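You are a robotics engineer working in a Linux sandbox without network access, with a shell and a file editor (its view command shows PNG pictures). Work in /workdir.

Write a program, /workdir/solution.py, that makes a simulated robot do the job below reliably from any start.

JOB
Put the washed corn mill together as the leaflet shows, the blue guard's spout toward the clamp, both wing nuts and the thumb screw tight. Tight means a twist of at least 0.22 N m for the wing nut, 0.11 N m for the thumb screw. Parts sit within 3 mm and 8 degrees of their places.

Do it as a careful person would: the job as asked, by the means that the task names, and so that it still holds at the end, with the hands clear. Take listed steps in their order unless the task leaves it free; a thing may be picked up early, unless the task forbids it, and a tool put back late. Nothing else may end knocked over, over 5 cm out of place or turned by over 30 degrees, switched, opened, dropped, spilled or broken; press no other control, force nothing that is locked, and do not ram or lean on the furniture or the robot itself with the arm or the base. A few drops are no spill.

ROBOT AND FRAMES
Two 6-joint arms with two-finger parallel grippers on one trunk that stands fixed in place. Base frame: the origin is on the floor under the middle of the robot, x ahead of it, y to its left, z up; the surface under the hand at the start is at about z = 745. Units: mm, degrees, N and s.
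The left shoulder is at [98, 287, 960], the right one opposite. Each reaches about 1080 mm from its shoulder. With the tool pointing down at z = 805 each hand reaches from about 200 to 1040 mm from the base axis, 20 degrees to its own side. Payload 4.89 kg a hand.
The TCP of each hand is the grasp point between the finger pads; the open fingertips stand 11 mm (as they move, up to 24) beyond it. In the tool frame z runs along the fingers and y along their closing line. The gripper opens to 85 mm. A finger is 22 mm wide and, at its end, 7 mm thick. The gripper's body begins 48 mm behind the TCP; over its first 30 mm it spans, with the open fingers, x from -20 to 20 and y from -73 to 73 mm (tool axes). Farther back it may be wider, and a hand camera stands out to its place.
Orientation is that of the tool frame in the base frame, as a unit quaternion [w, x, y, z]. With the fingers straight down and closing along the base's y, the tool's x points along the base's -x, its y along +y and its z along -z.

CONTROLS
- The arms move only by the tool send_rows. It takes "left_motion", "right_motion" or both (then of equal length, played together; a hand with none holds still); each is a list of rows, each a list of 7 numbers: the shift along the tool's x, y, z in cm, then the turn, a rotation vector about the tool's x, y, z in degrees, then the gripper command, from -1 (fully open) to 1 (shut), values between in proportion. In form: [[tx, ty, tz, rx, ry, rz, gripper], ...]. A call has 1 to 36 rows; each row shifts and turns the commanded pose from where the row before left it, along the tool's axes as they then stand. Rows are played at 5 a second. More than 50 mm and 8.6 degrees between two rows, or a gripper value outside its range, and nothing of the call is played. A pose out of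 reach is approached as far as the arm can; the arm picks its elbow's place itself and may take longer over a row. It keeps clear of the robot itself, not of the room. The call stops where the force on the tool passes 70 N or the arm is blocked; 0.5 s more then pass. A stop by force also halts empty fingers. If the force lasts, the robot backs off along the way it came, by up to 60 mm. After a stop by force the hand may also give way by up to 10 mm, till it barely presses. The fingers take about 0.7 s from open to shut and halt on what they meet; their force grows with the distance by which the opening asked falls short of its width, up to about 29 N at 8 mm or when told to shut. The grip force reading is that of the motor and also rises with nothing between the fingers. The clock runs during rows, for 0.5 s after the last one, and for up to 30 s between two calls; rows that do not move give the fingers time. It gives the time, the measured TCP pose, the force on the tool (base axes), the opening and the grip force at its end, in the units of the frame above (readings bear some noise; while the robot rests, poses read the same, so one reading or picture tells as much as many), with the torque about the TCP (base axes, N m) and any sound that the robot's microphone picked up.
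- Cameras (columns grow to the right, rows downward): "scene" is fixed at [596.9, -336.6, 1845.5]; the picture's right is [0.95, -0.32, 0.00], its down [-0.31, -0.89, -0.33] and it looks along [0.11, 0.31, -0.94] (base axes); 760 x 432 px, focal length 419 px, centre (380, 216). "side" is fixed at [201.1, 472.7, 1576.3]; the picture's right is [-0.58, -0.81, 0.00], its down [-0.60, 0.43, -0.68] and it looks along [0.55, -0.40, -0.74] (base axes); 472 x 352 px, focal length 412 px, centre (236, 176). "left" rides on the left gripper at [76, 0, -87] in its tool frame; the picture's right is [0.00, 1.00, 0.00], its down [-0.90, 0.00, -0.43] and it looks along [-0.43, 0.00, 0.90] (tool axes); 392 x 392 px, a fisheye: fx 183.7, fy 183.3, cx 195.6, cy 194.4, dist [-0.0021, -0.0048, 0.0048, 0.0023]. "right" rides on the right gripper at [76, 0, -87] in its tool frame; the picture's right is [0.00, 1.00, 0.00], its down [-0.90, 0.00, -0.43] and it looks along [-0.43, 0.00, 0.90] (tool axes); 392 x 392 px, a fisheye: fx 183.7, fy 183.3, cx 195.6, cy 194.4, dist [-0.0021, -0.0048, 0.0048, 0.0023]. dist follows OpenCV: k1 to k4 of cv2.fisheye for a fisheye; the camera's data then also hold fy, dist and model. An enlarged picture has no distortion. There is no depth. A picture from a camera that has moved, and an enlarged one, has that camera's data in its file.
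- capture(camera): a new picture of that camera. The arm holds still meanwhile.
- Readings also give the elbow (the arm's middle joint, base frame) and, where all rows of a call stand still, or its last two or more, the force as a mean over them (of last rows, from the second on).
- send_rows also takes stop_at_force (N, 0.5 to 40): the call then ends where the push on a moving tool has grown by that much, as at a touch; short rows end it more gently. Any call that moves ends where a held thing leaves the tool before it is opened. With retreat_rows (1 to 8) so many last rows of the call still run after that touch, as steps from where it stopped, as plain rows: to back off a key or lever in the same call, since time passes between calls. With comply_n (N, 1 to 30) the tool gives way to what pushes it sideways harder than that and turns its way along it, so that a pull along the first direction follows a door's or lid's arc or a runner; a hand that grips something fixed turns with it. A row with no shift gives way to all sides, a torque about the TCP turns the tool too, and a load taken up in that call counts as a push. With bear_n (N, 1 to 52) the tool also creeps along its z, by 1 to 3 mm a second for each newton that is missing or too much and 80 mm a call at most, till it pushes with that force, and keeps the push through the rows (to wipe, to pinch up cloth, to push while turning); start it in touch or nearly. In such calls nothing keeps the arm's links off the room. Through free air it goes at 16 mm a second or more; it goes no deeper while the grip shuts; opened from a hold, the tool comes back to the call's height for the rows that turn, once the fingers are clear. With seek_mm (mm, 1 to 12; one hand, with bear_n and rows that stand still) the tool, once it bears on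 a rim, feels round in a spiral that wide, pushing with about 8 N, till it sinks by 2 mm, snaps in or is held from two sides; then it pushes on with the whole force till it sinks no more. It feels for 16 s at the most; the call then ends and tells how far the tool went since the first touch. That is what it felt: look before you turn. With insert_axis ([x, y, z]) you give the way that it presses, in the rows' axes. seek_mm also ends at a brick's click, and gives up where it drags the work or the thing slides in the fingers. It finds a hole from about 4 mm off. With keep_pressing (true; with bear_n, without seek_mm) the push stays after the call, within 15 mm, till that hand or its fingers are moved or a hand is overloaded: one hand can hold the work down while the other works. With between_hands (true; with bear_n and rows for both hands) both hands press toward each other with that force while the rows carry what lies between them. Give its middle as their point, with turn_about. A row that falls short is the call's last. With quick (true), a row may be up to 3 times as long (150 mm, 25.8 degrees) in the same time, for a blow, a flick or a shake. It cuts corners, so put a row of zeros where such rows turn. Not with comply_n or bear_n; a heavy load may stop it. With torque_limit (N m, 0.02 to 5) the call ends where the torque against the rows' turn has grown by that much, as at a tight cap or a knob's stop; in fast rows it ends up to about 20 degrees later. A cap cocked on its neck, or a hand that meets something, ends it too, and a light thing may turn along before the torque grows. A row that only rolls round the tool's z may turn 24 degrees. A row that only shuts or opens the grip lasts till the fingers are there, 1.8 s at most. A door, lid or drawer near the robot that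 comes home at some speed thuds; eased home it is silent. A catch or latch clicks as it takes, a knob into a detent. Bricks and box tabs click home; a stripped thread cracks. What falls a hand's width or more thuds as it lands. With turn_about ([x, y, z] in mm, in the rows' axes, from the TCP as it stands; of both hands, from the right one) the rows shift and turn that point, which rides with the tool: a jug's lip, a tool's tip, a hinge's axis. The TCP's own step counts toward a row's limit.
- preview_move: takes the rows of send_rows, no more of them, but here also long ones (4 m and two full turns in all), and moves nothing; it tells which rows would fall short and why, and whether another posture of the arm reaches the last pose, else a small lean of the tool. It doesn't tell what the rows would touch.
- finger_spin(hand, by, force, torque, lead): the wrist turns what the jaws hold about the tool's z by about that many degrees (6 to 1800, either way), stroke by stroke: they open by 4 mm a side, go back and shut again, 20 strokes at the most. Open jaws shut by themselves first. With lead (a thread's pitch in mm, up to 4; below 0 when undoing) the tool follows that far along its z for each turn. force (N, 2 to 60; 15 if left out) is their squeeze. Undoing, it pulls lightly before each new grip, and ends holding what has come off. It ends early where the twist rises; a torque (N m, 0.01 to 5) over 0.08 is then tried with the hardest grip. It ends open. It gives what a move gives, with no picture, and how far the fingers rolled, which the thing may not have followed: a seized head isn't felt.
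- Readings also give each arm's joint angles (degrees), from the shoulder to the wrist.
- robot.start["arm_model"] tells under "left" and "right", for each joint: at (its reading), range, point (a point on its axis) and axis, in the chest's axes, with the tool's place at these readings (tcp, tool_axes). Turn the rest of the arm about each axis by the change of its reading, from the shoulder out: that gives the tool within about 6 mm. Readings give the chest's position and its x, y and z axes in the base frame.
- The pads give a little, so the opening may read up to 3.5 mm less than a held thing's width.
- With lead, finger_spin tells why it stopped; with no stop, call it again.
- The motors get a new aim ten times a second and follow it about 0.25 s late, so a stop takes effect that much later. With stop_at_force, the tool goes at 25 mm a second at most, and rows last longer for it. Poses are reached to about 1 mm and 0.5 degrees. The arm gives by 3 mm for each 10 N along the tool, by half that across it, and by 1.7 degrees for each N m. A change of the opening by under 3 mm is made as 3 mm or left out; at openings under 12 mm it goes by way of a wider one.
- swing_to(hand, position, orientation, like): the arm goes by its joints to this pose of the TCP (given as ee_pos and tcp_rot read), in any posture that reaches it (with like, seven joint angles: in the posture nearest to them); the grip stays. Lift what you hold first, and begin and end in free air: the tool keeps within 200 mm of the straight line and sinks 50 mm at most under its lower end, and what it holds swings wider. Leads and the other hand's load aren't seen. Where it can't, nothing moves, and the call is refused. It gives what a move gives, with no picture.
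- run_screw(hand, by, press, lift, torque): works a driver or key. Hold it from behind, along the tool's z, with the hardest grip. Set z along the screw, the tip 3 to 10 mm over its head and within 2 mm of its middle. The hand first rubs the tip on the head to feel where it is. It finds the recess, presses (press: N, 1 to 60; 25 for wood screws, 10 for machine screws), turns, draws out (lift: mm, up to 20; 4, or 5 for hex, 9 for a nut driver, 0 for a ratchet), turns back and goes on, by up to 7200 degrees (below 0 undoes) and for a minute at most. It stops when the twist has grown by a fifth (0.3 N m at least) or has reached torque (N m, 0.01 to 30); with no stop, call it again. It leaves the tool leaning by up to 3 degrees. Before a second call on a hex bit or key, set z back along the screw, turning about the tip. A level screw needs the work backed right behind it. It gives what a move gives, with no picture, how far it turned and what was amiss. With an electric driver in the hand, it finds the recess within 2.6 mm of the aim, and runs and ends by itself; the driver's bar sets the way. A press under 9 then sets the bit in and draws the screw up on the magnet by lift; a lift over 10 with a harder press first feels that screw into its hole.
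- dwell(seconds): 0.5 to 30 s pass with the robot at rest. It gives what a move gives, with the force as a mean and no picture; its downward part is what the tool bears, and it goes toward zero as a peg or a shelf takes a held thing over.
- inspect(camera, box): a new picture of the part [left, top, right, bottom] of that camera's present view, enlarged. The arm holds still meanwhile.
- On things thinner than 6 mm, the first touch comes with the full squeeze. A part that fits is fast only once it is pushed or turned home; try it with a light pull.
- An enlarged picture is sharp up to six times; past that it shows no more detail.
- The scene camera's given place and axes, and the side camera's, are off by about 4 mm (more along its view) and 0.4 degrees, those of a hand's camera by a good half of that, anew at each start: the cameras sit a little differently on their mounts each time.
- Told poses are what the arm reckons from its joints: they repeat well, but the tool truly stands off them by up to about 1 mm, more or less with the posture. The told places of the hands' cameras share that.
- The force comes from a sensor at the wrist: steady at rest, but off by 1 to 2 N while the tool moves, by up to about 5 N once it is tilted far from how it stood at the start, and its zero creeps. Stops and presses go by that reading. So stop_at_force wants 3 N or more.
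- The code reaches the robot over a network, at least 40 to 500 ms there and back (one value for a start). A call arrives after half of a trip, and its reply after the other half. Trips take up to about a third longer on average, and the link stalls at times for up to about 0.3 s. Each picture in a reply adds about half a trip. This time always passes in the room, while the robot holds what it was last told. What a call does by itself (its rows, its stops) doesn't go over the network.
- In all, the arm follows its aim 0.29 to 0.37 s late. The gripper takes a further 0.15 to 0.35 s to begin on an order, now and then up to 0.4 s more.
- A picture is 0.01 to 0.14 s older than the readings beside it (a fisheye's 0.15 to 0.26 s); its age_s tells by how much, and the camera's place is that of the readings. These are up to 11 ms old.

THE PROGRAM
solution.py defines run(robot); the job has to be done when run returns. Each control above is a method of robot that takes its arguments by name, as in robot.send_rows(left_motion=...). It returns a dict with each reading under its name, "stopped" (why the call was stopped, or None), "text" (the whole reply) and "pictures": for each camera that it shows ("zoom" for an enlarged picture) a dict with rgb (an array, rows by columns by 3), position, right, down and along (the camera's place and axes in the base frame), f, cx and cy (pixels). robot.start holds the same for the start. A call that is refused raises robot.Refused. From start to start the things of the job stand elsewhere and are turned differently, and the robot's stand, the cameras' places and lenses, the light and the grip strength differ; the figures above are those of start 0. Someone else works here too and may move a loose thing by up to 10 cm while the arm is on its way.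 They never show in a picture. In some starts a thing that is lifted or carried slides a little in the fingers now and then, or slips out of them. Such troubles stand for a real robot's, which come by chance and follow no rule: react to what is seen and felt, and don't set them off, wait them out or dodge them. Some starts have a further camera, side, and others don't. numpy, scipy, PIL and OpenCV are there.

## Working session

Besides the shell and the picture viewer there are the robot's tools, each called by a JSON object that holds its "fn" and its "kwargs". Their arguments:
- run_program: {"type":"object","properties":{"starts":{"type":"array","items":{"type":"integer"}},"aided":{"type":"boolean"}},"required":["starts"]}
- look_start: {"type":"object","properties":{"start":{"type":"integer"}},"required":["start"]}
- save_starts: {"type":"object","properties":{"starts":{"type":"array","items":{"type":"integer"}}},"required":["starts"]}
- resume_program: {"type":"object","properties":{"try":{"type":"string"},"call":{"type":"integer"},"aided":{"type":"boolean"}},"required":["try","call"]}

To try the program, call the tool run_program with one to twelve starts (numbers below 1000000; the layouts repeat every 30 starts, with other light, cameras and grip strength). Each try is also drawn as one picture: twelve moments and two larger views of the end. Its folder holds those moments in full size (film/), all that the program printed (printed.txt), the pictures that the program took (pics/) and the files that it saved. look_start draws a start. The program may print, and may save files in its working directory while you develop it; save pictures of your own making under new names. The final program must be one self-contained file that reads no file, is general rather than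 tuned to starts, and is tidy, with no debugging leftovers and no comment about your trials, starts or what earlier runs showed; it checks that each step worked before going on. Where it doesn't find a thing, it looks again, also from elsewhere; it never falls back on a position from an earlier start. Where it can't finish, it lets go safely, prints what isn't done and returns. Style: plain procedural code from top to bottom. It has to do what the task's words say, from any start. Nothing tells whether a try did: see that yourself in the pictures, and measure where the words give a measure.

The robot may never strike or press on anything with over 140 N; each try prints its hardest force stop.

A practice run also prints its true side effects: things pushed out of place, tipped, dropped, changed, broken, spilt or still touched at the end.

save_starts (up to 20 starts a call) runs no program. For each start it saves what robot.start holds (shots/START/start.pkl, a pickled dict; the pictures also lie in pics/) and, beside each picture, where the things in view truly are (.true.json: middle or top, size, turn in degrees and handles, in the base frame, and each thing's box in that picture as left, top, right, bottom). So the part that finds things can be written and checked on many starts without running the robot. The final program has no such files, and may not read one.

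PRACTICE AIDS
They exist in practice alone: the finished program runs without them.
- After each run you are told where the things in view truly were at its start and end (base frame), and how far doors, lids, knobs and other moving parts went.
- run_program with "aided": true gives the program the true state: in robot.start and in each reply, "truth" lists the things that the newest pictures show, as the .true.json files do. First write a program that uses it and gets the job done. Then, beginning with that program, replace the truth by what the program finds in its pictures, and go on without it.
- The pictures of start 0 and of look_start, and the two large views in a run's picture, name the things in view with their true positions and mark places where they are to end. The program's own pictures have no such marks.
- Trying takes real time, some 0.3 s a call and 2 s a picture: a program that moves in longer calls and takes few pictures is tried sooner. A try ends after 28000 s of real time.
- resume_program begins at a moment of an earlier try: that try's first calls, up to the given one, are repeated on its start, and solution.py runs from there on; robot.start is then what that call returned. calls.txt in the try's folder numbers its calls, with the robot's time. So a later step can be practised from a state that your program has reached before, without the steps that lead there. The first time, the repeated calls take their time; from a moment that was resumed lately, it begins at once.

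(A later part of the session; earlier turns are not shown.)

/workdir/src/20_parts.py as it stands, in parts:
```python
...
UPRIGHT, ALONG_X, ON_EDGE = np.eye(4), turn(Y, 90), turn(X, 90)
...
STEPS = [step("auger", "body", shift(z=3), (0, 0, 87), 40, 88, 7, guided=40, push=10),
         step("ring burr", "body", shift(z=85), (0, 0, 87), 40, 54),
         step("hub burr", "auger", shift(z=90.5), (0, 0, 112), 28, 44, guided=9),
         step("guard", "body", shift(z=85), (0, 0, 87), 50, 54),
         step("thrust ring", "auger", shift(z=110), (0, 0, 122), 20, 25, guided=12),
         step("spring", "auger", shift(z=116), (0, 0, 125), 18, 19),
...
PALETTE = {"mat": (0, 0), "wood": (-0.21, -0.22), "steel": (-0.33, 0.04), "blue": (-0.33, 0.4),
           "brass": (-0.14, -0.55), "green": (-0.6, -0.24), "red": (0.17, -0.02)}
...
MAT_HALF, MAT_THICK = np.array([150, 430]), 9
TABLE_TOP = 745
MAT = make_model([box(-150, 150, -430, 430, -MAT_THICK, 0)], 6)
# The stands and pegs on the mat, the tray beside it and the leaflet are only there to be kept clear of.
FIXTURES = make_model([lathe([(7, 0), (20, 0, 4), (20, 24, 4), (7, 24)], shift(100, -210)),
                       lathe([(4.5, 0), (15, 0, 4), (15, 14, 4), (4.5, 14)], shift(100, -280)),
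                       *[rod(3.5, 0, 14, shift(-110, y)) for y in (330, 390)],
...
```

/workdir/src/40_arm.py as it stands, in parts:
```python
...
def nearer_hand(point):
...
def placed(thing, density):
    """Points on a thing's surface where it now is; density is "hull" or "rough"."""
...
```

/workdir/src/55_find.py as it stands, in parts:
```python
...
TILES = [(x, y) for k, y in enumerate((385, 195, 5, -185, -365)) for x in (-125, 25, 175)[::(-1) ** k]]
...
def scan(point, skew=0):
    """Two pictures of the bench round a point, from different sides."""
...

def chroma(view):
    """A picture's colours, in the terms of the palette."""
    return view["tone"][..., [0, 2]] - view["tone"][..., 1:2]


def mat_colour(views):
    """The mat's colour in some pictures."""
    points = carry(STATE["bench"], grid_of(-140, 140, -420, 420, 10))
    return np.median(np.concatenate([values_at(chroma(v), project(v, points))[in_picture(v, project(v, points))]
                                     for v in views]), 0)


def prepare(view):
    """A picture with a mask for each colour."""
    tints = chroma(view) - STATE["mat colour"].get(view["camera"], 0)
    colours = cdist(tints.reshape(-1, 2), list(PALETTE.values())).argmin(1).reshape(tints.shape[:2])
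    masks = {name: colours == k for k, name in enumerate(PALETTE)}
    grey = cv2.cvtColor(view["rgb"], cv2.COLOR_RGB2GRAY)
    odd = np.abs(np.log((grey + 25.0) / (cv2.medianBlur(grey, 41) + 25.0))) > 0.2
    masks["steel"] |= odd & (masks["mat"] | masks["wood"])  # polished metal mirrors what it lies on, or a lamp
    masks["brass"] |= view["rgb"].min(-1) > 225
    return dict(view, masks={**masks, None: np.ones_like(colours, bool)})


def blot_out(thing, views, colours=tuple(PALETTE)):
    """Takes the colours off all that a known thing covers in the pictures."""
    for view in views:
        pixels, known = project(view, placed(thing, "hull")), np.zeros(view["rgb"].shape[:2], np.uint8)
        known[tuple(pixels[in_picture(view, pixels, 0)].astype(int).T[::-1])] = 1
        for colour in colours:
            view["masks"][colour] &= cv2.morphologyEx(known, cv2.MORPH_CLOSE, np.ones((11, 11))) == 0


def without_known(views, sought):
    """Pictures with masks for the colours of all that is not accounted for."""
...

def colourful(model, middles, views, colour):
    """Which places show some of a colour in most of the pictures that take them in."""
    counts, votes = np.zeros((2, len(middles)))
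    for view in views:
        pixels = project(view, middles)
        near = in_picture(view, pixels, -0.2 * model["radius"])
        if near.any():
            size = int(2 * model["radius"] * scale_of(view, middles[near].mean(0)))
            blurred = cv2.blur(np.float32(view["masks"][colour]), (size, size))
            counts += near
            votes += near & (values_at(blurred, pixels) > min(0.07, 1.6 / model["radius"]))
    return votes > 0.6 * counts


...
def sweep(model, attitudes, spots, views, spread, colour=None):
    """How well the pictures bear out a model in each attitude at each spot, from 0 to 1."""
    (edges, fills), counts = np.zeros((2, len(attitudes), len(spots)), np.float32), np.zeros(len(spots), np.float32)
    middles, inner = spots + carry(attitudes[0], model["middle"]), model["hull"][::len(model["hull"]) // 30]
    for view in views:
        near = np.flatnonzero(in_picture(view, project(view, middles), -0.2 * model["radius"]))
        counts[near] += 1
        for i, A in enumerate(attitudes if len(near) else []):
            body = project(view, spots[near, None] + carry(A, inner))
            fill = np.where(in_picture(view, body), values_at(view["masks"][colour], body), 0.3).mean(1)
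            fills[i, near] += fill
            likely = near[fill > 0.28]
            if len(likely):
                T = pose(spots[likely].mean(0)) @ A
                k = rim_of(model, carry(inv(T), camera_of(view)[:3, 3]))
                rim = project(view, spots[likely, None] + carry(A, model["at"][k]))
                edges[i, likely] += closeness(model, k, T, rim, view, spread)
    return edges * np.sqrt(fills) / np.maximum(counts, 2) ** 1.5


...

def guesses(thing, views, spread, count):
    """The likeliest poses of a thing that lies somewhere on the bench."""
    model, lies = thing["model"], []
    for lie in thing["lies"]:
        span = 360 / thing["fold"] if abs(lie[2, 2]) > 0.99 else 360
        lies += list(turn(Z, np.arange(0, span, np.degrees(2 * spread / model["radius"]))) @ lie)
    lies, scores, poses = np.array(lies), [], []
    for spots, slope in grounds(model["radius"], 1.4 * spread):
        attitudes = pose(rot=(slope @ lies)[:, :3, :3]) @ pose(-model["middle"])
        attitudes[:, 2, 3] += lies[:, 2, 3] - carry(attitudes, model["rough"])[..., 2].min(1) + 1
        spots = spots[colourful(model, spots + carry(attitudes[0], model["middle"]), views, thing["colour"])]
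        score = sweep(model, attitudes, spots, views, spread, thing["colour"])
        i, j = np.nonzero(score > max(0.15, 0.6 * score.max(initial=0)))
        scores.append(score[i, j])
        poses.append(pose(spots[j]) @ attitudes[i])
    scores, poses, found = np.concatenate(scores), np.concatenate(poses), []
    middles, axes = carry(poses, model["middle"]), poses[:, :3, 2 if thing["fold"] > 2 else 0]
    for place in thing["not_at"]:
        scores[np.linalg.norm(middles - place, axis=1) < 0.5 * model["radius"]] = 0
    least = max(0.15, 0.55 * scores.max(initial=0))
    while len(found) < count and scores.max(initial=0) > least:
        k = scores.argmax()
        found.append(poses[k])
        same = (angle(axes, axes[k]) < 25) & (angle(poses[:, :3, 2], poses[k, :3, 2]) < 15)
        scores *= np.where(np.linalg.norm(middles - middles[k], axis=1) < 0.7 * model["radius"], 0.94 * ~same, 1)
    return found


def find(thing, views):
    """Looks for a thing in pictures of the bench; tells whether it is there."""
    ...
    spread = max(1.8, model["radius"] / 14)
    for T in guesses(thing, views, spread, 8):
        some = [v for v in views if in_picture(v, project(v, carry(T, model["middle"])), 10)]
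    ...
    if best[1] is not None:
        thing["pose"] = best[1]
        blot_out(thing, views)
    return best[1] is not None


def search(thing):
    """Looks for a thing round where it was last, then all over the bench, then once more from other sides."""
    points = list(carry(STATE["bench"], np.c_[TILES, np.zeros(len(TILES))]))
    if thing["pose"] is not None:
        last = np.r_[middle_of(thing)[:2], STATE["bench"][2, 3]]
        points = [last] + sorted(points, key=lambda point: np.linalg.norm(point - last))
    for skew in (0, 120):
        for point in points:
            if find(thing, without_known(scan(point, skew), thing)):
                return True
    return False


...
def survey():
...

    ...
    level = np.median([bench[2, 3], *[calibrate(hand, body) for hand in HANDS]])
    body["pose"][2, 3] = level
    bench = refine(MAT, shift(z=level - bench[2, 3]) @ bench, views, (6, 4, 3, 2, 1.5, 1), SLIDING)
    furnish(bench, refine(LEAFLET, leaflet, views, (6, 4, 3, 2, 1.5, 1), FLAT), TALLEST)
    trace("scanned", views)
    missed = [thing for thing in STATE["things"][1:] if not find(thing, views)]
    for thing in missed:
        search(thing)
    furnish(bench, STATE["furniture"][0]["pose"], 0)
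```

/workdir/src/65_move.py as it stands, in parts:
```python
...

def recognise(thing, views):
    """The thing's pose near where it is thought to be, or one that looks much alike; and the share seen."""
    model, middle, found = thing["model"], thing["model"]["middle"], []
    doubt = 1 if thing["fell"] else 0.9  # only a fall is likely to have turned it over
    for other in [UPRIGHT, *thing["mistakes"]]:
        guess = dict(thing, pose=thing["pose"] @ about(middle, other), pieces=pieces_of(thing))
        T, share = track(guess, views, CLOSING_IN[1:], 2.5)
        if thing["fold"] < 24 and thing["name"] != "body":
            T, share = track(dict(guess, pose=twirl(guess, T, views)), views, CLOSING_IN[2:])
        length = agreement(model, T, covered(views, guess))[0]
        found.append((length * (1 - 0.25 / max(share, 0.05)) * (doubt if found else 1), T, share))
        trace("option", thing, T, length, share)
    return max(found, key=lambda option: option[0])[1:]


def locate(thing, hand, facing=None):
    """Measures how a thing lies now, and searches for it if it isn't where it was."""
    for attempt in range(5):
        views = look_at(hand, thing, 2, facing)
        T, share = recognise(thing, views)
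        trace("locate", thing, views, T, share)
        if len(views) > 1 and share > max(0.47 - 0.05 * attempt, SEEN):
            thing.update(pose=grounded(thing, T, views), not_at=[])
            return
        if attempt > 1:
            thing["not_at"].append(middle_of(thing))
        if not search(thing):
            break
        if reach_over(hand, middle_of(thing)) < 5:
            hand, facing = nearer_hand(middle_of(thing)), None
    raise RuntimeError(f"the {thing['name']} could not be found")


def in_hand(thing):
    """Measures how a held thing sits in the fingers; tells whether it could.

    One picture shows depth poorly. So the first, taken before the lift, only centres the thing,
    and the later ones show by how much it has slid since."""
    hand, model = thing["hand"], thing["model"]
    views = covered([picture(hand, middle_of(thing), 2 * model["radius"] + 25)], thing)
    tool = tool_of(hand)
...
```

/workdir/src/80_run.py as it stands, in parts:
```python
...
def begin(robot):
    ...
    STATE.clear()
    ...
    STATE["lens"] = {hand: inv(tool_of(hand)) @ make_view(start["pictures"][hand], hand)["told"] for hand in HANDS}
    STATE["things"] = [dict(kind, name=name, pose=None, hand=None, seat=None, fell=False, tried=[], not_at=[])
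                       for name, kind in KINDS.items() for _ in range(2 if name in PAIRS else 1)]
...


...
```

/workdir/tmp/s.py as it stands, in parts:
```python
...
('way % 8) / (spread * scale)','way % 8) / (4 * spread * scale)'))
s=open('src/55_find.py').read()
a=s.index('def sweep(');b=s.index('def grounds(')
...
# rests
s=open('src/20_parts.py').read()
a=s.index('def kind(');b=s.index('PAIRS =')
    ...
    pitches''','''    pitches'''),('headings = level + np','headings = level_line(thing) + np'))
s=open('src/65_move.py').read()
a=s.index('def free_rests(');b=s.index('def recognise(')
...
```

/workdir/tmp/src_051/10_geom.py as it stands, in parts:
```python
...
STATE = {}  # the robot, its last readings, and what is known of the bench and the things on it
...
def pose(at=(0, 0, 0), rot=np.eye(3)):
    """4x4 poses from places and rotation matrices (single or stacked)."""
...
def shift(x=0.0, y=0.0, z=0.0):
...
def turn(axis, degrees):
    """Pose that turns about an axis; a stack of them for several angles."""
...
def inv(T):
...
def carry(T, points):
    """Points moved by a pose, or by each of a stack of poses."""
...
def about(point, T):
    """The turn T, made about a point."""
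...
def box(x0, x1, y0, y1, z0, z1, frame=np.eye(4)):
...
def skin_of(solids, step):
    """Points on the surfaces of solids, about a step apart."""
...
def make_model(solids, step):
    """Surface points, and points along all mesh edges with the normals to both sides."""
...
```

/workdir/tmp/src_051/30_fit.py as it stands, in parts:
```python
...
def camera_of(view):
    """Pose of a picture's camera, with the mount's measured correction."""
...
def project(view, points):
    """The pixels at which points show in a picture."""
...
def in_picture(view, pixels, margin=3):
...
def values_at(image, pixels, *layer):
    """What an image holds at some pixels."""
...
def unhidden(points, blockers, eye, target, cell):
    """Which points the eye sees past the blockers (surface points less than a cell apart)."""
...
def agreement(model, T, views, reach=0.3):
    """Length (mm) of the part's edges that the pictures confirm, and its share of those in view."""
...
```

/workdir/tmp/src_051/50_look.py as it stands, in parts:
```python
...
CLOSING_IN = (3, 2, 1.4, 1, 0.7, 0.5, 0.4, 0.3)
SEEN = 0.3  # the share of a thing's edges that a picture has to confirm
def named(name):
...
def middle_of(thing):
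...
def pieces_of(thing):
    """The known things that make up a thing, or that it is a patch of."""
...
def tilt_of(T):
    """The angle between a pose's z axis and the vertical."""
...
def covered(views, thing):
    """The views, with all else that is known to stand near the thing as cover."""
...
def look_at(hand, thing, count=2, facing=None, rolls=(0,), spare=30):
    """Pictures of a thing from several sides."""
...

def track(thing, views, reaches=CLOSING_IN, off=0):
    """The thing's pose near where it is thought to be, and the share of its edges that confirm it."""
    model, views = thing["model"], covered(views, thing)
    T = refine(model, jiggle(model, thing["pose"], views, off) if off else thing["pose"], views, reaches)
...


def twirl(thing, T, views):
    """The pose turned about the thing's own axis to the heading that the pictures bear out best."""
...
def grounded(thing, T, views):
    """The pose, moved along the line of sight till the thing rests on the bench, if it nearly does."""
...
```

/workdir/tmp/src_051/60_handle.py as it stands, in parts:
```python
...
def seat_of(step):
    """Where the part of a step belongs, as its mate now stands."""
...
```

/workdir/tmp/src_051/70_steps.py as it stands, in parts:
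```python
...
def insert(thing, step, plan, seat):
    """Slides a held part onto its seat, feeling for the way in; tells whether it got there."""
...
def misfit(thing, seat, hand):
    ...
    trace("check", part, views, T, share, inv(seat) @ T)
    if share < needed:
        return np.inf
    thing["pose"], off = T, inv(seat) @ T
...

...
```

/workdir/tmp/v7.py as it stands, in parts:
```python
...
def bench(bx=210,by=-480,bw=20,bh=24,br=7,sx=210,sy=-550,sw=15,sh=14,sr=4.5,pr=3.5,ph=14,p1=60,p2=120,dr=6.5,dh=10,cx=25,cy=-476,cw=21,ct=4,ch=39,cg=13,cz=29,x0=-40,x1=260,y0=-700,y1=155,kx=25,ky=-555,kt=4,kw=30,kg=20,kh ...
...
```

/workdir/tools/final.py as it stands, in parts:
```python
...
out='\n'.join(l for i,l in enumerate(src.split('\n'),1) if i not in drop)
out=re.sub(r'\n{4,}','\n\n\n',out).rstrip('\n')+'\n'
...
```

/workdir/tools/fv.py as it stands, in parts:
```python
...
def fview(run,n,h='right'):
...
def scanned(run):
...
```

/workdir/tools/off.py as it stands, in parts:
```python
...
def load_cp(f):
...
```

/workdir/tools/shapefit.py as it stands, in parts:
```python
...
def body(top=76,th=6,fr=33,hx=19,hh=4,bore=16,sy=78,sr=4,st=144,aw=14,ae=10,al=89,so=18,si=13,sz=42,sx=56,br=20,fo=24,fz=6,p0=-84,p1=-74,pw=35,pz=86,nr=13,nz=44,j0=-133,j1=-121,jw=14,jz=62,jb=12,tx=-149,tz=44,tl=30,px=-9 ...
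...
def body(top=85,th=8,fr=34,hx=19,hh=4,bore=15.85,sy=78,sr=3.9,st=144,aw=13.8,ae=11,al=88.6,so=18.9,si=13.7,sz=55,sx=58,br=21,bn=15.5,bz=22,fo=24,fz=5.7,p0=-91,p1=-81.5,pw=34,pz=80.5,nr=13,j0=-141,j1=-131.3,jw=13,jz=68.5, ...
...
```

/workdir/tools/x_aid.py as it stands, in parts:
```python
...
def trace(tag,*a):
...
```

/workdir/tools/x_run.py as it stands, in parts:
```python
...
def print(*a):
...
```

```bash
cd /workdir; rm -rf tmp/src_059; cp -r src tmp/src_059; cat > tmp/ed.py <<'EOF'
import sys;sys.path.insert(0,'tools');from sub import sub
sub('src/20_parts.py',('''MAT = make_model([box(-150, 150, -430, 430, -MAT_THICK, 0)], 6)
''','''MAT = make_model([box(-150, 150, -430, 430, -MAT_THICK, 0)], 6)
MAT_RIM = skin_of([box(x - 3, x + 3, -430, 430, -MAT_THICK, 0) for x in (-150, 150)]
                  + [box(-150, 150, y - 3, y + 3, -MAT_THICK, 0) for y in (-430, 430)], 3)
'''))
sub('src/50_look.py',('''def track(thing, views, reaches=CLOSING_IN, off=0):
    """The thing's pose near where it is thought to be, and the share of its edges that confirm it."""
''','''def chroma(view):
    """A picture's colours, in the terms of the palette."""
    return view["tone"][..., [0, 2]] - view["tone"][..., 1:2]


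def colours_of(view):
    """For each colour of the palette, a mask of the pixels that come nearest to it."""
    tints = chroma(view) - STATE["mat colour"].get(view["camera"], 0)
    nearest = cdist(tints.reshape(-1, 2), list(PALETTE.values())).argmin(1).reshape(tints.shape[:2])
    return {name: nearest == k for k, name in enumerate(PALETTE)}


def right_colour(thing, T, views):
    """Whether the pictures show a thing's colour at a pose. Steel may mirror a good deal of red or blue."""
    points, seen = carry(T, thing["model"]["hull"][::7]), dict.fromkeys([*PALETTE, None], 0)
    for view in views:
        shown = in_picture(view, project(view, points))
        shown &= unhidden(points, view["cover"], camera_of(view)[:3, 3], points.mean(0), 2.0)
        seen[None] += shown.sum()
        for colour, mask in colours_of(view).items():
            seen[colour] += values_at(mask, project(view, points[shown])).sum()
    if thing["colour"] == "steel":
        return max(seen["green"], seen["brass"], seen["red"] / 2, seen["blue"] / 2) < 0.27 * seen[None]
    return seen[thing["colour"]] > 0.25 * seen[None]


def track(thing, views, reaches=CLOSING_IN, off=0):
    """The thing's pose near where it is thought to be, and the share of its edges that confirm it."""
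'''))
sub('src/55_find.py',('''def chroma(view):
    """A picture's colours, in the terms of the palette."""
    return view["tone"][..., [0, 2]] - view["tone"][..., 1:2]


''',''),
('''def prepare(view):
    """A picture with a mask for each colour."""
    tints = chroma(view) - STATE["mat colour"].get(view["camera"], 0)
    colours = cdist(tints.reshape(-1, 2), list(PALETTE.values())).argmin(1).reshape(tints.shape[:2])
    masks = {name: colours == k for k, name in enumerate(PALETTE)}
    grey = cv2.cvtColor(view["rgb"], cv2.COLOR_RGB2GRAY)
    odd = np.abs(np.log((grey + 25.0) / (cv2.medianBlur(grey, 41) + 25.0))) > 0.2
''','''def stencil(view, points):
    """A mask of the part of a picture that closely set points cover."""
    pixels, marks = project(view, points), np.zeros(view["rgb"].shape[:2], np.uint8)
    marks[tuple(pixels[in_picture(view, pixels, 0)].astype(int).T[::-1])] = 1
    return cv2.morphologyEx(marks, cv2.MORPH_CLOSE, np.ones((11, 11))) > 0


def prepare(view):
    """A picture with a mask for each colour, and one under None for any colour."""
    masks, grey = colours_of(view), cv2.cvtColor(view["rgb"], cv2.COLOR_RGB2GRAY)
    odd = np.abs(np.log((grey + 25.0) / (cv2.medianBlur(grey, 41) + 25.0))) > 0.2
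    odd &= ~stencil(view, carry(STATE["bench"], MAT_RIM))
'''),
('None: np.ones_like(colours, bool)})','None: np.ones_like(odd)})'),
('''def blot_out(thing, views, colours=tuple(PALETTE)):''','''def blot_out(thing, views, colours=(*PALETTE, None)):'''),
('''        pixels, known = project(view, placed(thing, "hull")), np.zeros(view["rgb"].shape[:2], np.uint8)
        known[tuple(pixels[in_picture(view, pixels, 0)].astype(int).T[::-1])] = 1
        for colour in colours:
            view["masks"][colour] &= cv2.morphologyEx(known, cv2.MORPH_CLOSE, np.ones((11, 11))) == 0
''','''        known = stencil(view, placed(thing, "hull"))
        for colour in colours:
            view["masks"][colour] &= ~known
'''),
('''def colourful(model, middles, views, colour):
    """Which places show some of a colour in most of the pictures that take them in."""
    counts, votes = np.zeros((2, len(middles)))
    for view in views:
        pixels = project(view, middles)
        near = in_picture(view, pixels, -0.2 * model["radius"])
''','''def in_view(model, middles, view):
    """At which places a picture would show a thing, with nothing known in front of its middle."""
    pixels = project(view, middles)
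    return in_picture(view, pixels, -0.2 * model["radius"]) & values_at(view["masks"][None], pixels)


def colourful(model, middles, views, colour):
    """Which places show some of a colour in most of the pictures that take them in."""
    counts, votes = np.zeros((2, len(middles)))
    for view in views:
        near = in_view(model, middles, view)
'''),
('(values_at(blurred, pixels) > min','(values_at(blurred, project(view, middles)) > min'),
('''np.flatnonzero(in_picture(view, project(view, middles), -0.2 * model["radius"]))''','''np.flatnonzero(in_view(model, middles, view))'''),
('def guesses(thing, views, spread, count):\n    """The likeliest poses of a thing that lies somewhere on the bench."""','def guesses(thing, views, spread, count, ruled_out):\n    """The likeliest poses of a thing that lies somewhere on the bench, save at the places ruled out."""'),
('for place in thing["not_at"]:','for place in ruled_out:'),
('def find(thing, views):','def find(thing, views, ruled_out=()):'),
('guesses(thing, views, spread, 8)','guesses(thing, views, spread, 8, ruled_out)'),
('''        thing["pose"] = best[1]
        blot_out(thing, views)
''','''        thing["pose"] = best[1]
'''),
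('''def search(thing):
    """Looks for a thing round where it was last, then all over the bench, then once more from other sides."""
    points = list(carry(STATE["bench"], np.c_[TILES, np.zeros(len(TILES))]))
    if thing["pose"] is not None:
        last = np.r_[middle_of(thing)[:2], STATE["bench"][2, 3]]
        points = [last] + sorted(points, key=lambda point: np.linalg.norm(point - last))
    for skew in (0, 120):
        for point in points:
            if find(thing, without_known(scan(point, skew), thing)):
                return True
    return False
''','''def recognise(thing, views):
    """The thing's pose near where it is thought to be, or one that looks much alike; and the share seen."""
    model, middle, found = thing["model"], thing["model"]["middle"], []
    doubt = 1 if thing["fell"] else 0.9  # only a fall is likely to have turned it over
    for other in [UPRIGHT, *thing["mistakes"]]:
        guess = dict(thing, pose=thing["pose"] @ about(middle, other), pieces=pieces_of(thing))
        T, share = track(guess, views, CLOSING_IN[1:], 2.5)
        if thing["fold"] < 24 and thing["name"] != "body":
            T, share = track(dict(guess, pose=twirl(guess, T, views)), views, CLOSING_IN[2:])
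        length = agreement(model, T, covered(views, guess))[0]
        found.append((length * (1 - 0.25 / max(share, 0.05)) * (doubt if found else 1), T, share))
        trace("option", thing, T, length, share)
    return max(found, key=lambda option: option[0])[1:]


def confirm(thing, needed, hand=None, facing=None):
    """Measures a thing's pose from close by; tells whether it is there, with the needed share of its edges."""
    views = look_at(hand or nearer_hand(middle_of(thing)), thing, 2, facing)
    T, share = recognise(thing, views)
    trace("locate", thing, views, T, share)
    if len(views) < 2 or share < needed or not right_colour(thing, T, views):
        return False
    thing["pose"] = grounded(thing, T, views)
    return True


def search(thing):
    """Looks for a thing round where it was last, then all over the bench, then once more from other sides."""
    before, points = thing["pose"], list(carry(STATE["bench"], np.c_[TILES, np.zeros(len(TILES))]))
    if before is not None:
        last = np.r_[middle_of(thing)[:2], STATE["bench"][2, 3]]
        points = [last] + sorted(points, key=lambda point: np.linalg.norm(point - last))
    for skew, needed, places in ((0, 0.42, points[:1]), (0, 0.36, points), (120, SEEN, points)):
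        ruled_out = []
        for point in places:
            views, enough = without_known(scan(point, skew), thing), len(ruled_out) + 2
            while len(ruled_out) < enough and find(thing, views, ruled_out):
                if confirm(thing, needed):
                    return True
                ruled_out.append(middle_of(thing))
                thing["pose"] = before
    return False


def locate(thing, hand, facing=None):
    """Measures how a thing lies now, and searches for it if it isn't where it was."""
    if not (confirm(thing, 0.47, hand, facing) or search(thing) or confirm(thing, SEEN)):
        raise RuntimeError(f"the {thing['name']} could not be found")
'''),
('''    body["pose"][2, 3] = level
''','''    body["pose"][2, 3] = level
    blot_out(body, views)
'''),
('''    missed = [thing for thing in STATE["things"][1:] if not find(thing, views)]
    for thing in missed:
        search(thing)
''','''    for thing in STATE["things"][1:]:
        if find(thing, views):
            blot_out(thing, views)
    for thing in STATE["things"]:
        if thing["pose"] is None:
            search(thing)
'''))
sub('src/50_look.py',('''    for view in views:
        shown = in_picture(view, project(view, points))''','''    for view in covered(views, thing):
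        shown = in_picture(view, project(view, points))'''))
s=open('src/65_move.py').read();a=s.index('def recognise(');b=s.index('def in_hand(');open('src/65_move.py','w').write(s[:a]+s[b:])
sub('src/70_steps.py',('''    if share < needed:
        return np.inf''','''    if share < needed or not right_colour(part, T, views):
        return np.inf'''))
sub('src/80_run.py',(', tried=[], not_at=[])',', tried=[])'))
EOF
./py tmp/ed.py; ./py tools/final.py; ./py tools/lint.py | grep -v "unused local"; cat > tmp/f2.py <<'EOF'
exec(open('/workdir/tools/fv.py').read())
load_cp('runs/060_start133/cp_survey.pkl');STATE['loud']=1;cup=named('cup')
V=without_known(scanned('060_start133'),cup);find(cup,V);ims=[]
for a,b in ((418,420),(426,428),(451,453)):
    V=without_known([fview('059_start133',a),fview('059_start133',b)],cup)
    for v in V:
        im=v['rgb'].copy();im[v['masks']['steel']]=(0,255,255);ims.append(im[...,::-1])
cv2.imwrite('/workdir/tmp/a.png',np.vstack([np.hstack(ims[:3]),np.hstack(ims[3:])]))
load_cp('runs/060_start132/cp_survey.pkl');STATE['loud']=0;cup=named('cup');B=named('body')['pose']=pose((785,-28,754))@turn(Z,-27)
for s in STEPS[:6]:
    t=named(s['part']);t['pose']=seat_of(s);t['seat']=inv(B)@t['pose']
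for a,b in ((415,417),(423,425),(428,430)):
  V=[fview('059_start132',a),fview('059_start132',b)]
  for z in (0,-6,-12):
    cup['pose']=shift(z=z)@seat_of(STEPS[6]);T,s=recognise(cup,V);print('RES',a,z,(T[:3,3]-seat_of(STEPS[6])[:3,3]),'%.0f %.2f'%(tilt_of(T),s),right_colour(cup,T,V))
for a,b in ((485,488),(499,501)):
    V=[fview('059_start132',a),fview('059_start132',b)];cup['pose']=pose((705,-185,765))@turn(Z,65-90+90)@turn(X,90)@pose(-cup['model']['middle']);T,s=recognise(cup,V);print('RES',a,'%.2f'%s,right_colour(cup,T,V))
EOF
./py tmp/f2.py | grep -v option
```

```text
2105 lines
unused globals ['run']
long lines []
   0.0 merit   cup [1022.21 -448.62  752.39] yaw 15.9 tilt 0.0 score 0.73 share 0.53 aloft -8.1
   0.0 merit   cup [1021.72 -448.72  751.08] yaw 11.3 tilt 178.2 score 0.59 share 0.43 aloft -9.4
   0.0 merit   cup [1021.55 -449.36  750.78] yaw -79.1 tilt 57.8 score 0.60 share 0.47 aloft -17.2
RES 415 0 [-0.3  -3.92 -6.17] 0 0.35 False
RES 415 -6 [  1.01  -2.33 -13.68] 22 0.47 False
RES 415 -12 [  4.27  -2.58 -16.81] 18 0.53 False
RES 423 0 [-0.48 -1.98 -0.56] 165 0.34 False
RES 423 -6 [ 0.91 -2.45 -2.8 ] 179 0.45 False
RES 423 -12 [  4.25  -3.96 -15.73] 25 0.51 False
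RES 428 0 [-0.24 -3.56 -8.18] 0 0.41 False
RES 428 -6 [  1.58  -2.35 -13.56] 28 0.50 False
RES 428 -12 [  0.97   0.7  -16.84] 14 0.54 False
RES 485 0.40 False
RES 499 0.38 False
```

View /workdir/tmp/a.png

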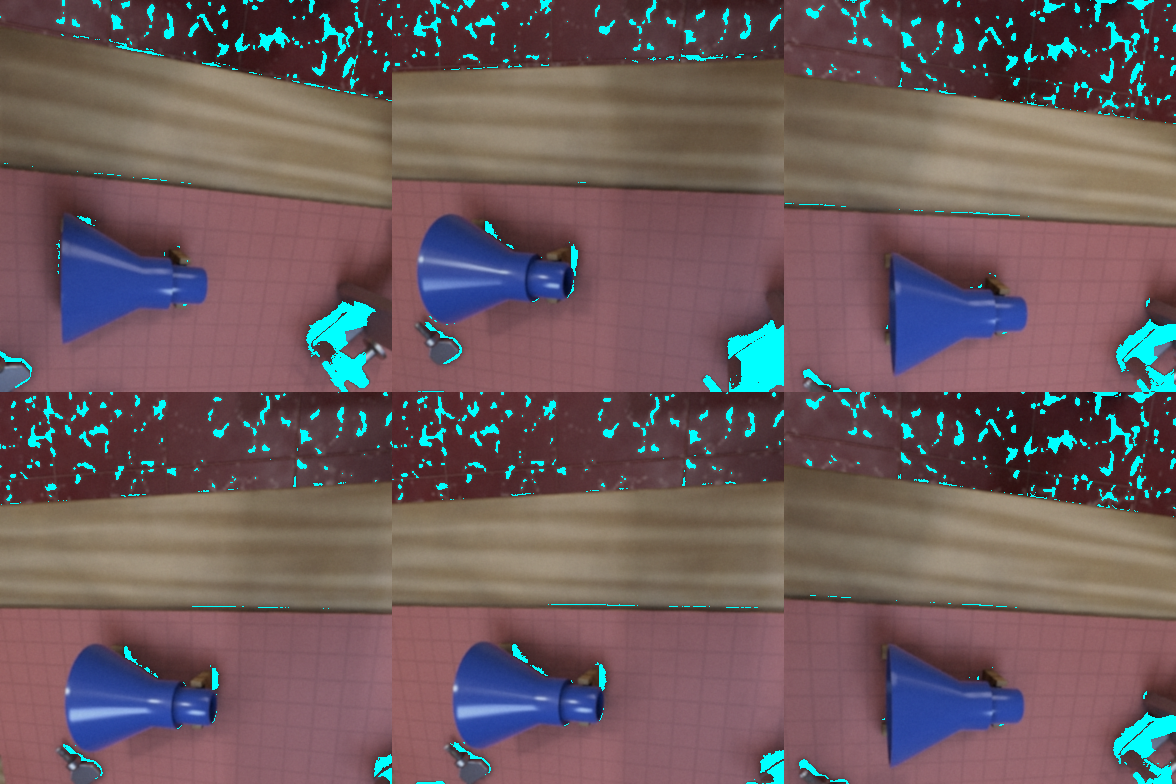

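```bash
cd /workdir && wc -l src/*.py solution.py && cat src/55_find.py
```

```text
   177 src/10_geom.py
   178 src/20_parts.py
   197 src/30_fit.py
   276 src/40_arm.py
   257 src/50_look.py
   277 src/55_find.py
   129 src/60_handle.py
   237 src/65_move.py
   108 src/68_body.py
   140 src/70_steps.py
    80 src/75_threads.py
    50 src/80_run.py
  2104 solution.py
  4210 total
# ---------------------------------------------------------------- searching the bench

TILE, TALLEST = 270, 146
FOUND = 0.65  # what the scores of a search and of a fit have to add up to
TILES = [(x, y) for k, y in enumerate((385, 195, 5, -185, -365)) for x in (-125, 25, 175)[::(-1) ** k]]


def grid_of(x0, x1, y0, y1, step):
    """Points a step apart on a rectangle at z = 0."""
    return np.mgrid[x0:x1:step, y0:y1:step, 0:1].reshape(3, -1).T


def scan(point, skew=0):
    """Two pictures of the bench round a point, from different sides."""
    hand, points, views = nearer_hand(point), obstacles(), []
    open_if_empty(hand)
    for side in sorted((-95, 95), key=lambda y: abs(point[1] + y - tool_of(hand)[1, 3])):
        poses = (aimed(hand, point + (-back - skew * (side > 0), side, up), point)
                 for back in range(30, 400, 40) for up in (330, 390))
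        T = next((T for T in poses if slack(hand, T) > 3 and room(hand, T, points) > 16), None)
        if T is not None and travel(hand, T):
            views.append(picture(hand, point, TILE))
    return views


def mat_colour(views):
    """The mat's colour in some pictures."""
    points = carry(STATE["bench"], grid_of(-140, 140, -420, 420, 10))
    return np.median(np.concatenate([values_at(chroma(v), project(v, points))[in_picture(v, project(v, points))]
                                     for v in views]), 0)


def stencil(view, points):
    """A mask of the part of a picture that closely set points cover."""
    pixels, marks = project(view, points), np.zeros(view["rgb"].shape[:2], np.uint8)
    marks[tuple(pixels[in_picture(view, pixels, 0)].astype(int).T[::-1])] = 1
    return cv2.morphologyEx(marks, cv2.MORPH_CLOSE, np.ones((11, 11))) > 0


def prepare(view):
    """A picture with a mask for each colour, and one under None for any colour."""
    masks, grey = colours_of(view), cv2.cvtColor(view["rgb"], cv2.COLOR_RGB2GRAY)
    odd = np.abs(np.log((grey + 25.0) / (cv2.medianBlur(grey, 41) + 25.0))) > 0.2
    odd &= ~stencil(view, carry(STATE["bench"], MAT_RIM))
    masks["steel"] |= odd & (masks["mat"] | masks["wood"])  # polished metal mirrors what it lies on, or a lamp
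    masks["brass"] |= view["rgb"].min(-1) > 225
    return dict(view, masks={**masks, None: np.ones_like(odd)})


def blot_out(thing, views, colours=(*PALETTE, None)):
    """Takes the colours off all that a known thing covers in the pictures."""
    for view in views:
        known = stencil(view, placed(thing, "hull"))
        for colour in colours:
            view["masks"][colour] &= ~known


def without_known(views, sought):
    """Pictures with masks for the colours of all that is not accounted for."""
    views = [prepare(view) for view in views]
    for thing in STATE["things"] + STATE["furniture"][:2]:
        if thing["pose"] is not None and thing is not sought:
            blot_out(thing, views)
    blot_out(STATE["furniture"][2], views, ["brass", "steel"])  # the wooden stands may pass for metal
    return views


def in_view(model, middles, view):
    """At which places a picture would show a thing, with nothing known in front of its middle."""
    pixels = project(view, middles)
    return in_picture(view, pixels, -0.2 * model["radius"]) & values_at(view["masks"][None], pixels)


def colourful(model, middles, views, colour):
    """Which places show some of a colour in most of the pictures that take them in."""
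    counts, votes = np.zeros((2, len(middles)))
    for view in views:
        near = in_view(model, middles, view)
        if near.any():
            size = int(2 * model["radius"] * scale_of(view, middles[near].mean(0)))
            blurred = cv2.blur(np.float32(view["masks"][colour]), (size, size))
            counts += near
            votes += near & (values_at(blurred, project(view, middles)) > min(0.07, 1.6 / model["radius"]))
    return votes > 0.6 * counts


def rim_of(model, eye):
    """Some of the edge points that show from about an eye's direction."""
    side = tuple(np.round(5 * unit(eye - model["middle"])))
    if side not in model["rims"]:
        k = outline(model, model["middle"] + unit(np.array(side)) * np.linalg.norm(eye - model["middle"]))
        model["rims"][side] = k[np.linspace(0, len(k) - 1, 70).astype(int)]
    return model["rims"][side]


def sweep(model, attitudes, spots, views, spread, colour=None):
    """How well the pictures bear out a model in each attitude at each spot, from 0 to 1."""
    (edges, fills), counts = np.zeros((2, len(attitudes), len(spots)), np.float32), np.zeros(len(spots), np.float32)
    middles, inner = spots + carry(attitudes[0], model["middle"]), model["hull"][::len(model["hull"]) // 30]
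    for view in views:
        near = np.flatnonzero(in_view(model, middles, view))
        counts[near] += 1
        for i, A in enumerate(attitudes if len(near) else []):
            body = project(view, spots[near, None] + carry(A, inner))
            fill = np.where(in_picture(view, body), values_at(view["masks"][colour], body), 0.3).mean(1)
            fills[i, near] += fill
            likely = near[fill > 0.28]
            if len(likely):
                T = pose(spots[likely].mean(0)) @ A
                k = rim_of(model, carry(inv(T), camera_of(view)[:3, 3]))
                rim = project(view, spots[likely, None] + carry(A, model["at"][k]))
                edges[i, likely] += closeness(model, k, T, rim, view, spread)
    return edges * np.sqrt(fills) / np.maximum(counts, 2) ** 1.5


def grounds(radius, step):
    """Spots where a thing may lie, and its slope there: level, or leaning on an edge of the mat."""
    bench, local = STATE["bench"], grid_of(-240, 330, -520, 515, step)
    spots = carry(bench, local)
    yield np.c_[spots[:, :2], floor_under(spots)], UPRIGHT
    for out in (X, Y, -X, -Y):
        strip = abs(local @ out - MAT_HALF @ abs(out[:2])) < 0.7 * radius
        edge = np.cross(Z, bench[:3, :3] @ out)
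        for span in (0.5, 0.8, 1.5):
            yield spots[strip] - MAT_THICK * Z, spin(edge * np.arctan(MAT_THICK / span / radius))


def guesses(thing, views, spread, count, ruled_out):
    """The likeliest poses of a thing that lies somewhere on the bench, save at the places ruled out."""
    model, lies = thing["model"], []
    for lie in thing["lies"]:
        span = 360 / thing["fold"] if abs(lie[2, 2]) > 0.99 else 360
        lies += list(turn(Z, np.arange(0, span, np.degrees(2 * spread / model["radius"]))) @ lie)
    lies, scores, poses = np.array(lies), [], []
    for spots, slope in grounds(model["radius"], 1.4 * spread):
        attitudes = pose(rot=(slope @ lies)[:, :3, :3]) @ pose(-model["middle"])
        attitudes[:, 2, 3] += lies[:, 2, 3] - carry(attitudes, model["rough"])[..., 2].min(1) + 1
        spots = spots[colourful(model, spots + carry(attitudes[0], model["middle"]), views, thing["colour"])]
        score = sweep(model, attitudes, spots, views, spread, thing["colour"])
        i, j = np.nonzero(score > max(0.15, 0.6 * score.max(initial=0)))
        scores.append(score[i, j])
        poses.append(pose(spots[j]) @ attitudes[i])
    scores, poses, found = np.concatenate(scores), np.concatenate(poses), []
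    middles, axes = carry(poses, model["middle"]), poses[:, :3, 2 if thing["fold"] > 2 else 0]
    for place in ruled_out:
        scores[np.linalg.norm(middles - place, axis=1) < 0.5 * model["radius"]] = 0
    least = max(0.15, 0.55 * scores.max(initial=0))
    while len(found) < count and scores.max(initial=0) > least:
        k = scores.argmax()
        found.append(poses[k])
        same = (angle(axes, axes[k]) < 25) & (angle(poses[:, :3, 2], poses[k, :3, 2]) < 15)
        scores *= np.where(np.linalg.norm(middles - middles[k], axis=1) < 0.7 * model["radius"], 0.94 * ~same, 1)
    return found


def find(thing, views, ruled_out=()):
    """Looks for a thing in pictures of the bench; tells whether it is there."""
    model, best = thing["model"], (FOUND, None)
    spread = max(1.8, model["radius"] / 14)
    for T in guesses(thing, views, spread, 8, ruled_out):
        some = [v for v in views if in_picture(v, project(v, carry(T, model["middle"])), 10)]
        if len(some) > 1:
            T, share = track(dict(thing, pose=T, pieces=[thing]), some, CLOSING_IN[1:5], 1.3 * spread)
            score = sweep(model, [T], np.zeros((1, 3)), some, 1.8, thing["colour"])[0, 0]
            aloft = carry(inv(STATE["bench"]) @ T, model["hull"])[:, 2].min()
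            trace("merit", thing, T, score, share, aloft)
            if -MAT_THICK - 4 - model["radius"] / 6 < aloft < 16:
                best = max(best, (score + share, T), key=lambda option: option[0])
    if best[1] is not None:
        thing["pose"] = best[1]
    return best[1] is not None


def recognise(thing, views):
    """The thing's pose near where it is thought to be, or one that looks much alike; and the share seen."""
    model, middle, found = thing["model"], thing["model"]["middle"], []
    doubt = 1 if thing["fell"] else 0.9  # only a fall is likely to have turned it over
    for other in [UPRIGHT, *thing["mistakes"]]:
        guess = dict(thing, pose=thing["pose"] @ about(middle, other), pieces=pieces_of(thing))
        T, share = track(guess, views, CLOSING_IN[1:], 2.5)
        if thing["fold"] < 24 and thing["name"] != "body":
            T, share = track(dict(guess, pose=twirl(guess, T, views)), views, CLOSING_IN[2:])
        length = agreement(model, T, covered(views, guess))[0]
        found.append((length * (1 - 0.25 / max(share, 0.05)) * (doubt if found else 1), T, share))
        trace("option", thing, T, length, share)
    return max(found, key=lambda option: option[0])[1:]


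def confirm(thing, needed, hand=None, facing=None):
    """Measures a thing's pose from close by; tells whether it is there, with the needed share of its edges."""
    views = look_at(hand or nearer_hand(middle_of(thing)), thing, 2, facing)
    T, share = recognise(thing, views)
    trace("locate", thing, views, T, share)
    if len(views) < 2 or share < needed or not right_colour(thing, T, views):
        return False
    thing["pose"] = grounded(thing, T, views)
    return True


def search(thing):
    """Looks for a thing round where it was last, then all over the bench, then once more from other sides."""
    before, points = thing["pose"], list(carry(STATE["bench"], np.c_[TILES, np.zeros(len(TILES))]))
    if before is not None:
        last = np.r_[middle_of(thing)[:2], STATE["bench"][2, 3]]
        points = [last] + sorted(points, key=lambda point: np.linalg.norm(point - last))
    for skew, needed, places in ((0, 0.42, points[:1]), (0, 0.36, points), (120, SEEN, points)):
        ruled_out = []
        for point in places:
            views, enough = without_known(scan(point, skew), thing), len(ruled_out) + 2
            while len(ruled_out) < enough and find(thing, views, ruled_out):
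                if confirm(thing, needed):
                    return True
                ruled_out.append(middle_of(thing))
                thing["pose"] = before
    return False


def locate(thing, hand, facing=None):
    """Measures how a thing lies now, and searches for it if it isn't where it was."""
    if not (confirm(thing, 0.47, hand, facing) or search(thing) or confirm(thing, SEEN)):
        raise RuntimeError(f"the {thing['name']} could not be found")


def fit_furniture(model, spots, yaws, views, colour=None):
    """The best level pose of a large thing, among some spots and headings."""
    attitudes = turn(Z, yaws)
    scores = sweep(model, attitudes, spots, [prepare(view) for view in views], 6, colour)
    i, j = np.unravel_index(scores.argmax(), scores.shape)
    trace("furniture", scores.max())
    return refine(model, pose(spots[j]) @ attitudes[i], views, (10, 8, 6, 4, 3, 3, 2), SLIDING)


def furnish(bench, leaflet, unknown):
    """Notes where the bench stands; unknown is how high things may stand on it that are not yet found."""
    STATE["bench"] = bench
    STATE["furniture"] = [dict(model=model, pose=T, hand=None) for model, T in (
        (LEAFLET, leaflet), (TRAY, bench), (FIXTURES, bench),
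        (make_model([box(-200, 220, -450, 480, -MAT_THICK, unknown)], 12), bench))[:4 if unknown else 3]]


def survey():
    """Finds the mat, the leaflet and the parts, and measures how the hands' cameras sit."""
    views = []
    for hand, side in HANDS.items():
        ahead = STATE["bench"][:3, 3] + (100, 60 * side, 0)
        travel(hand, aimed(hand, ahead + (-390, 200 * side, 520), ahead))
        views.append(picture(hand, ahead, 1000))
        sight_pads(hand)
        park(hand)
    views.append(make_view(STATE["robot"].capture(camera="scene")["pictures"]["scene"], "scene"))
    spots = carry(STATE["bench"], grid_of(-300, 300, -450, 450, 8))
    bench = STATE["bench"] = fit_furniture(MAT, spots, np.arange(-24, 25, 1.5), views)
    STATE["mat colour"] = {view["camera"]: mat_colour([view]) for view in views}
    spots = carry(bench @ shift(z=-MAT_THICK), grid_of(120, 380, -300, 300, 8))
    leaflet = fit_furniture(LEAFLET, spots, heading(bench[:3, 0]) + np.arange(-20, 21, 2), views, "steel")
    furnish(bench, leaflet, TALLEST)
    trace("overview", views)

    views = [view for x, y in TILES for view in scan(carry(bench, (x, y, 0)))]
    STATE["mat colour"] = {hand: mat_colour([v for v in views if v["camera"] == hand]) for hand in HANDS}
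    body = named("body")
    views = without_known(views, body)
    if not (find(body, views) or search(body)):
        raise RuntimeError("the body was not found")
    level = np.median([bench[2, 3], *[calibrate(hand, body) for hand in HANDS]])
    body["pose"][2, 3] = level
    blot_out(body, views)
    bench = refine(MAT, shift(z=level - bench[2, 3]) @ bench, views, (6, 4, 3, 2, 1.5, 1), SLIDING)
    furnish(bench, refine(LEAFLET, leaflet, views, (6, 4, 3, 2, 1.5, 1), FLAT), TALLEST)
    trace("scanned", views)
    for thing in STATE["things"][1:]:
        if find(thing, views):
            blot_out(thing, views)
    for thing in STATE["things"]:
        if thing["pose"] is None:
            search(thing)
    furnish(bench, STATE["furniture"][0]["pose"], 0)
```

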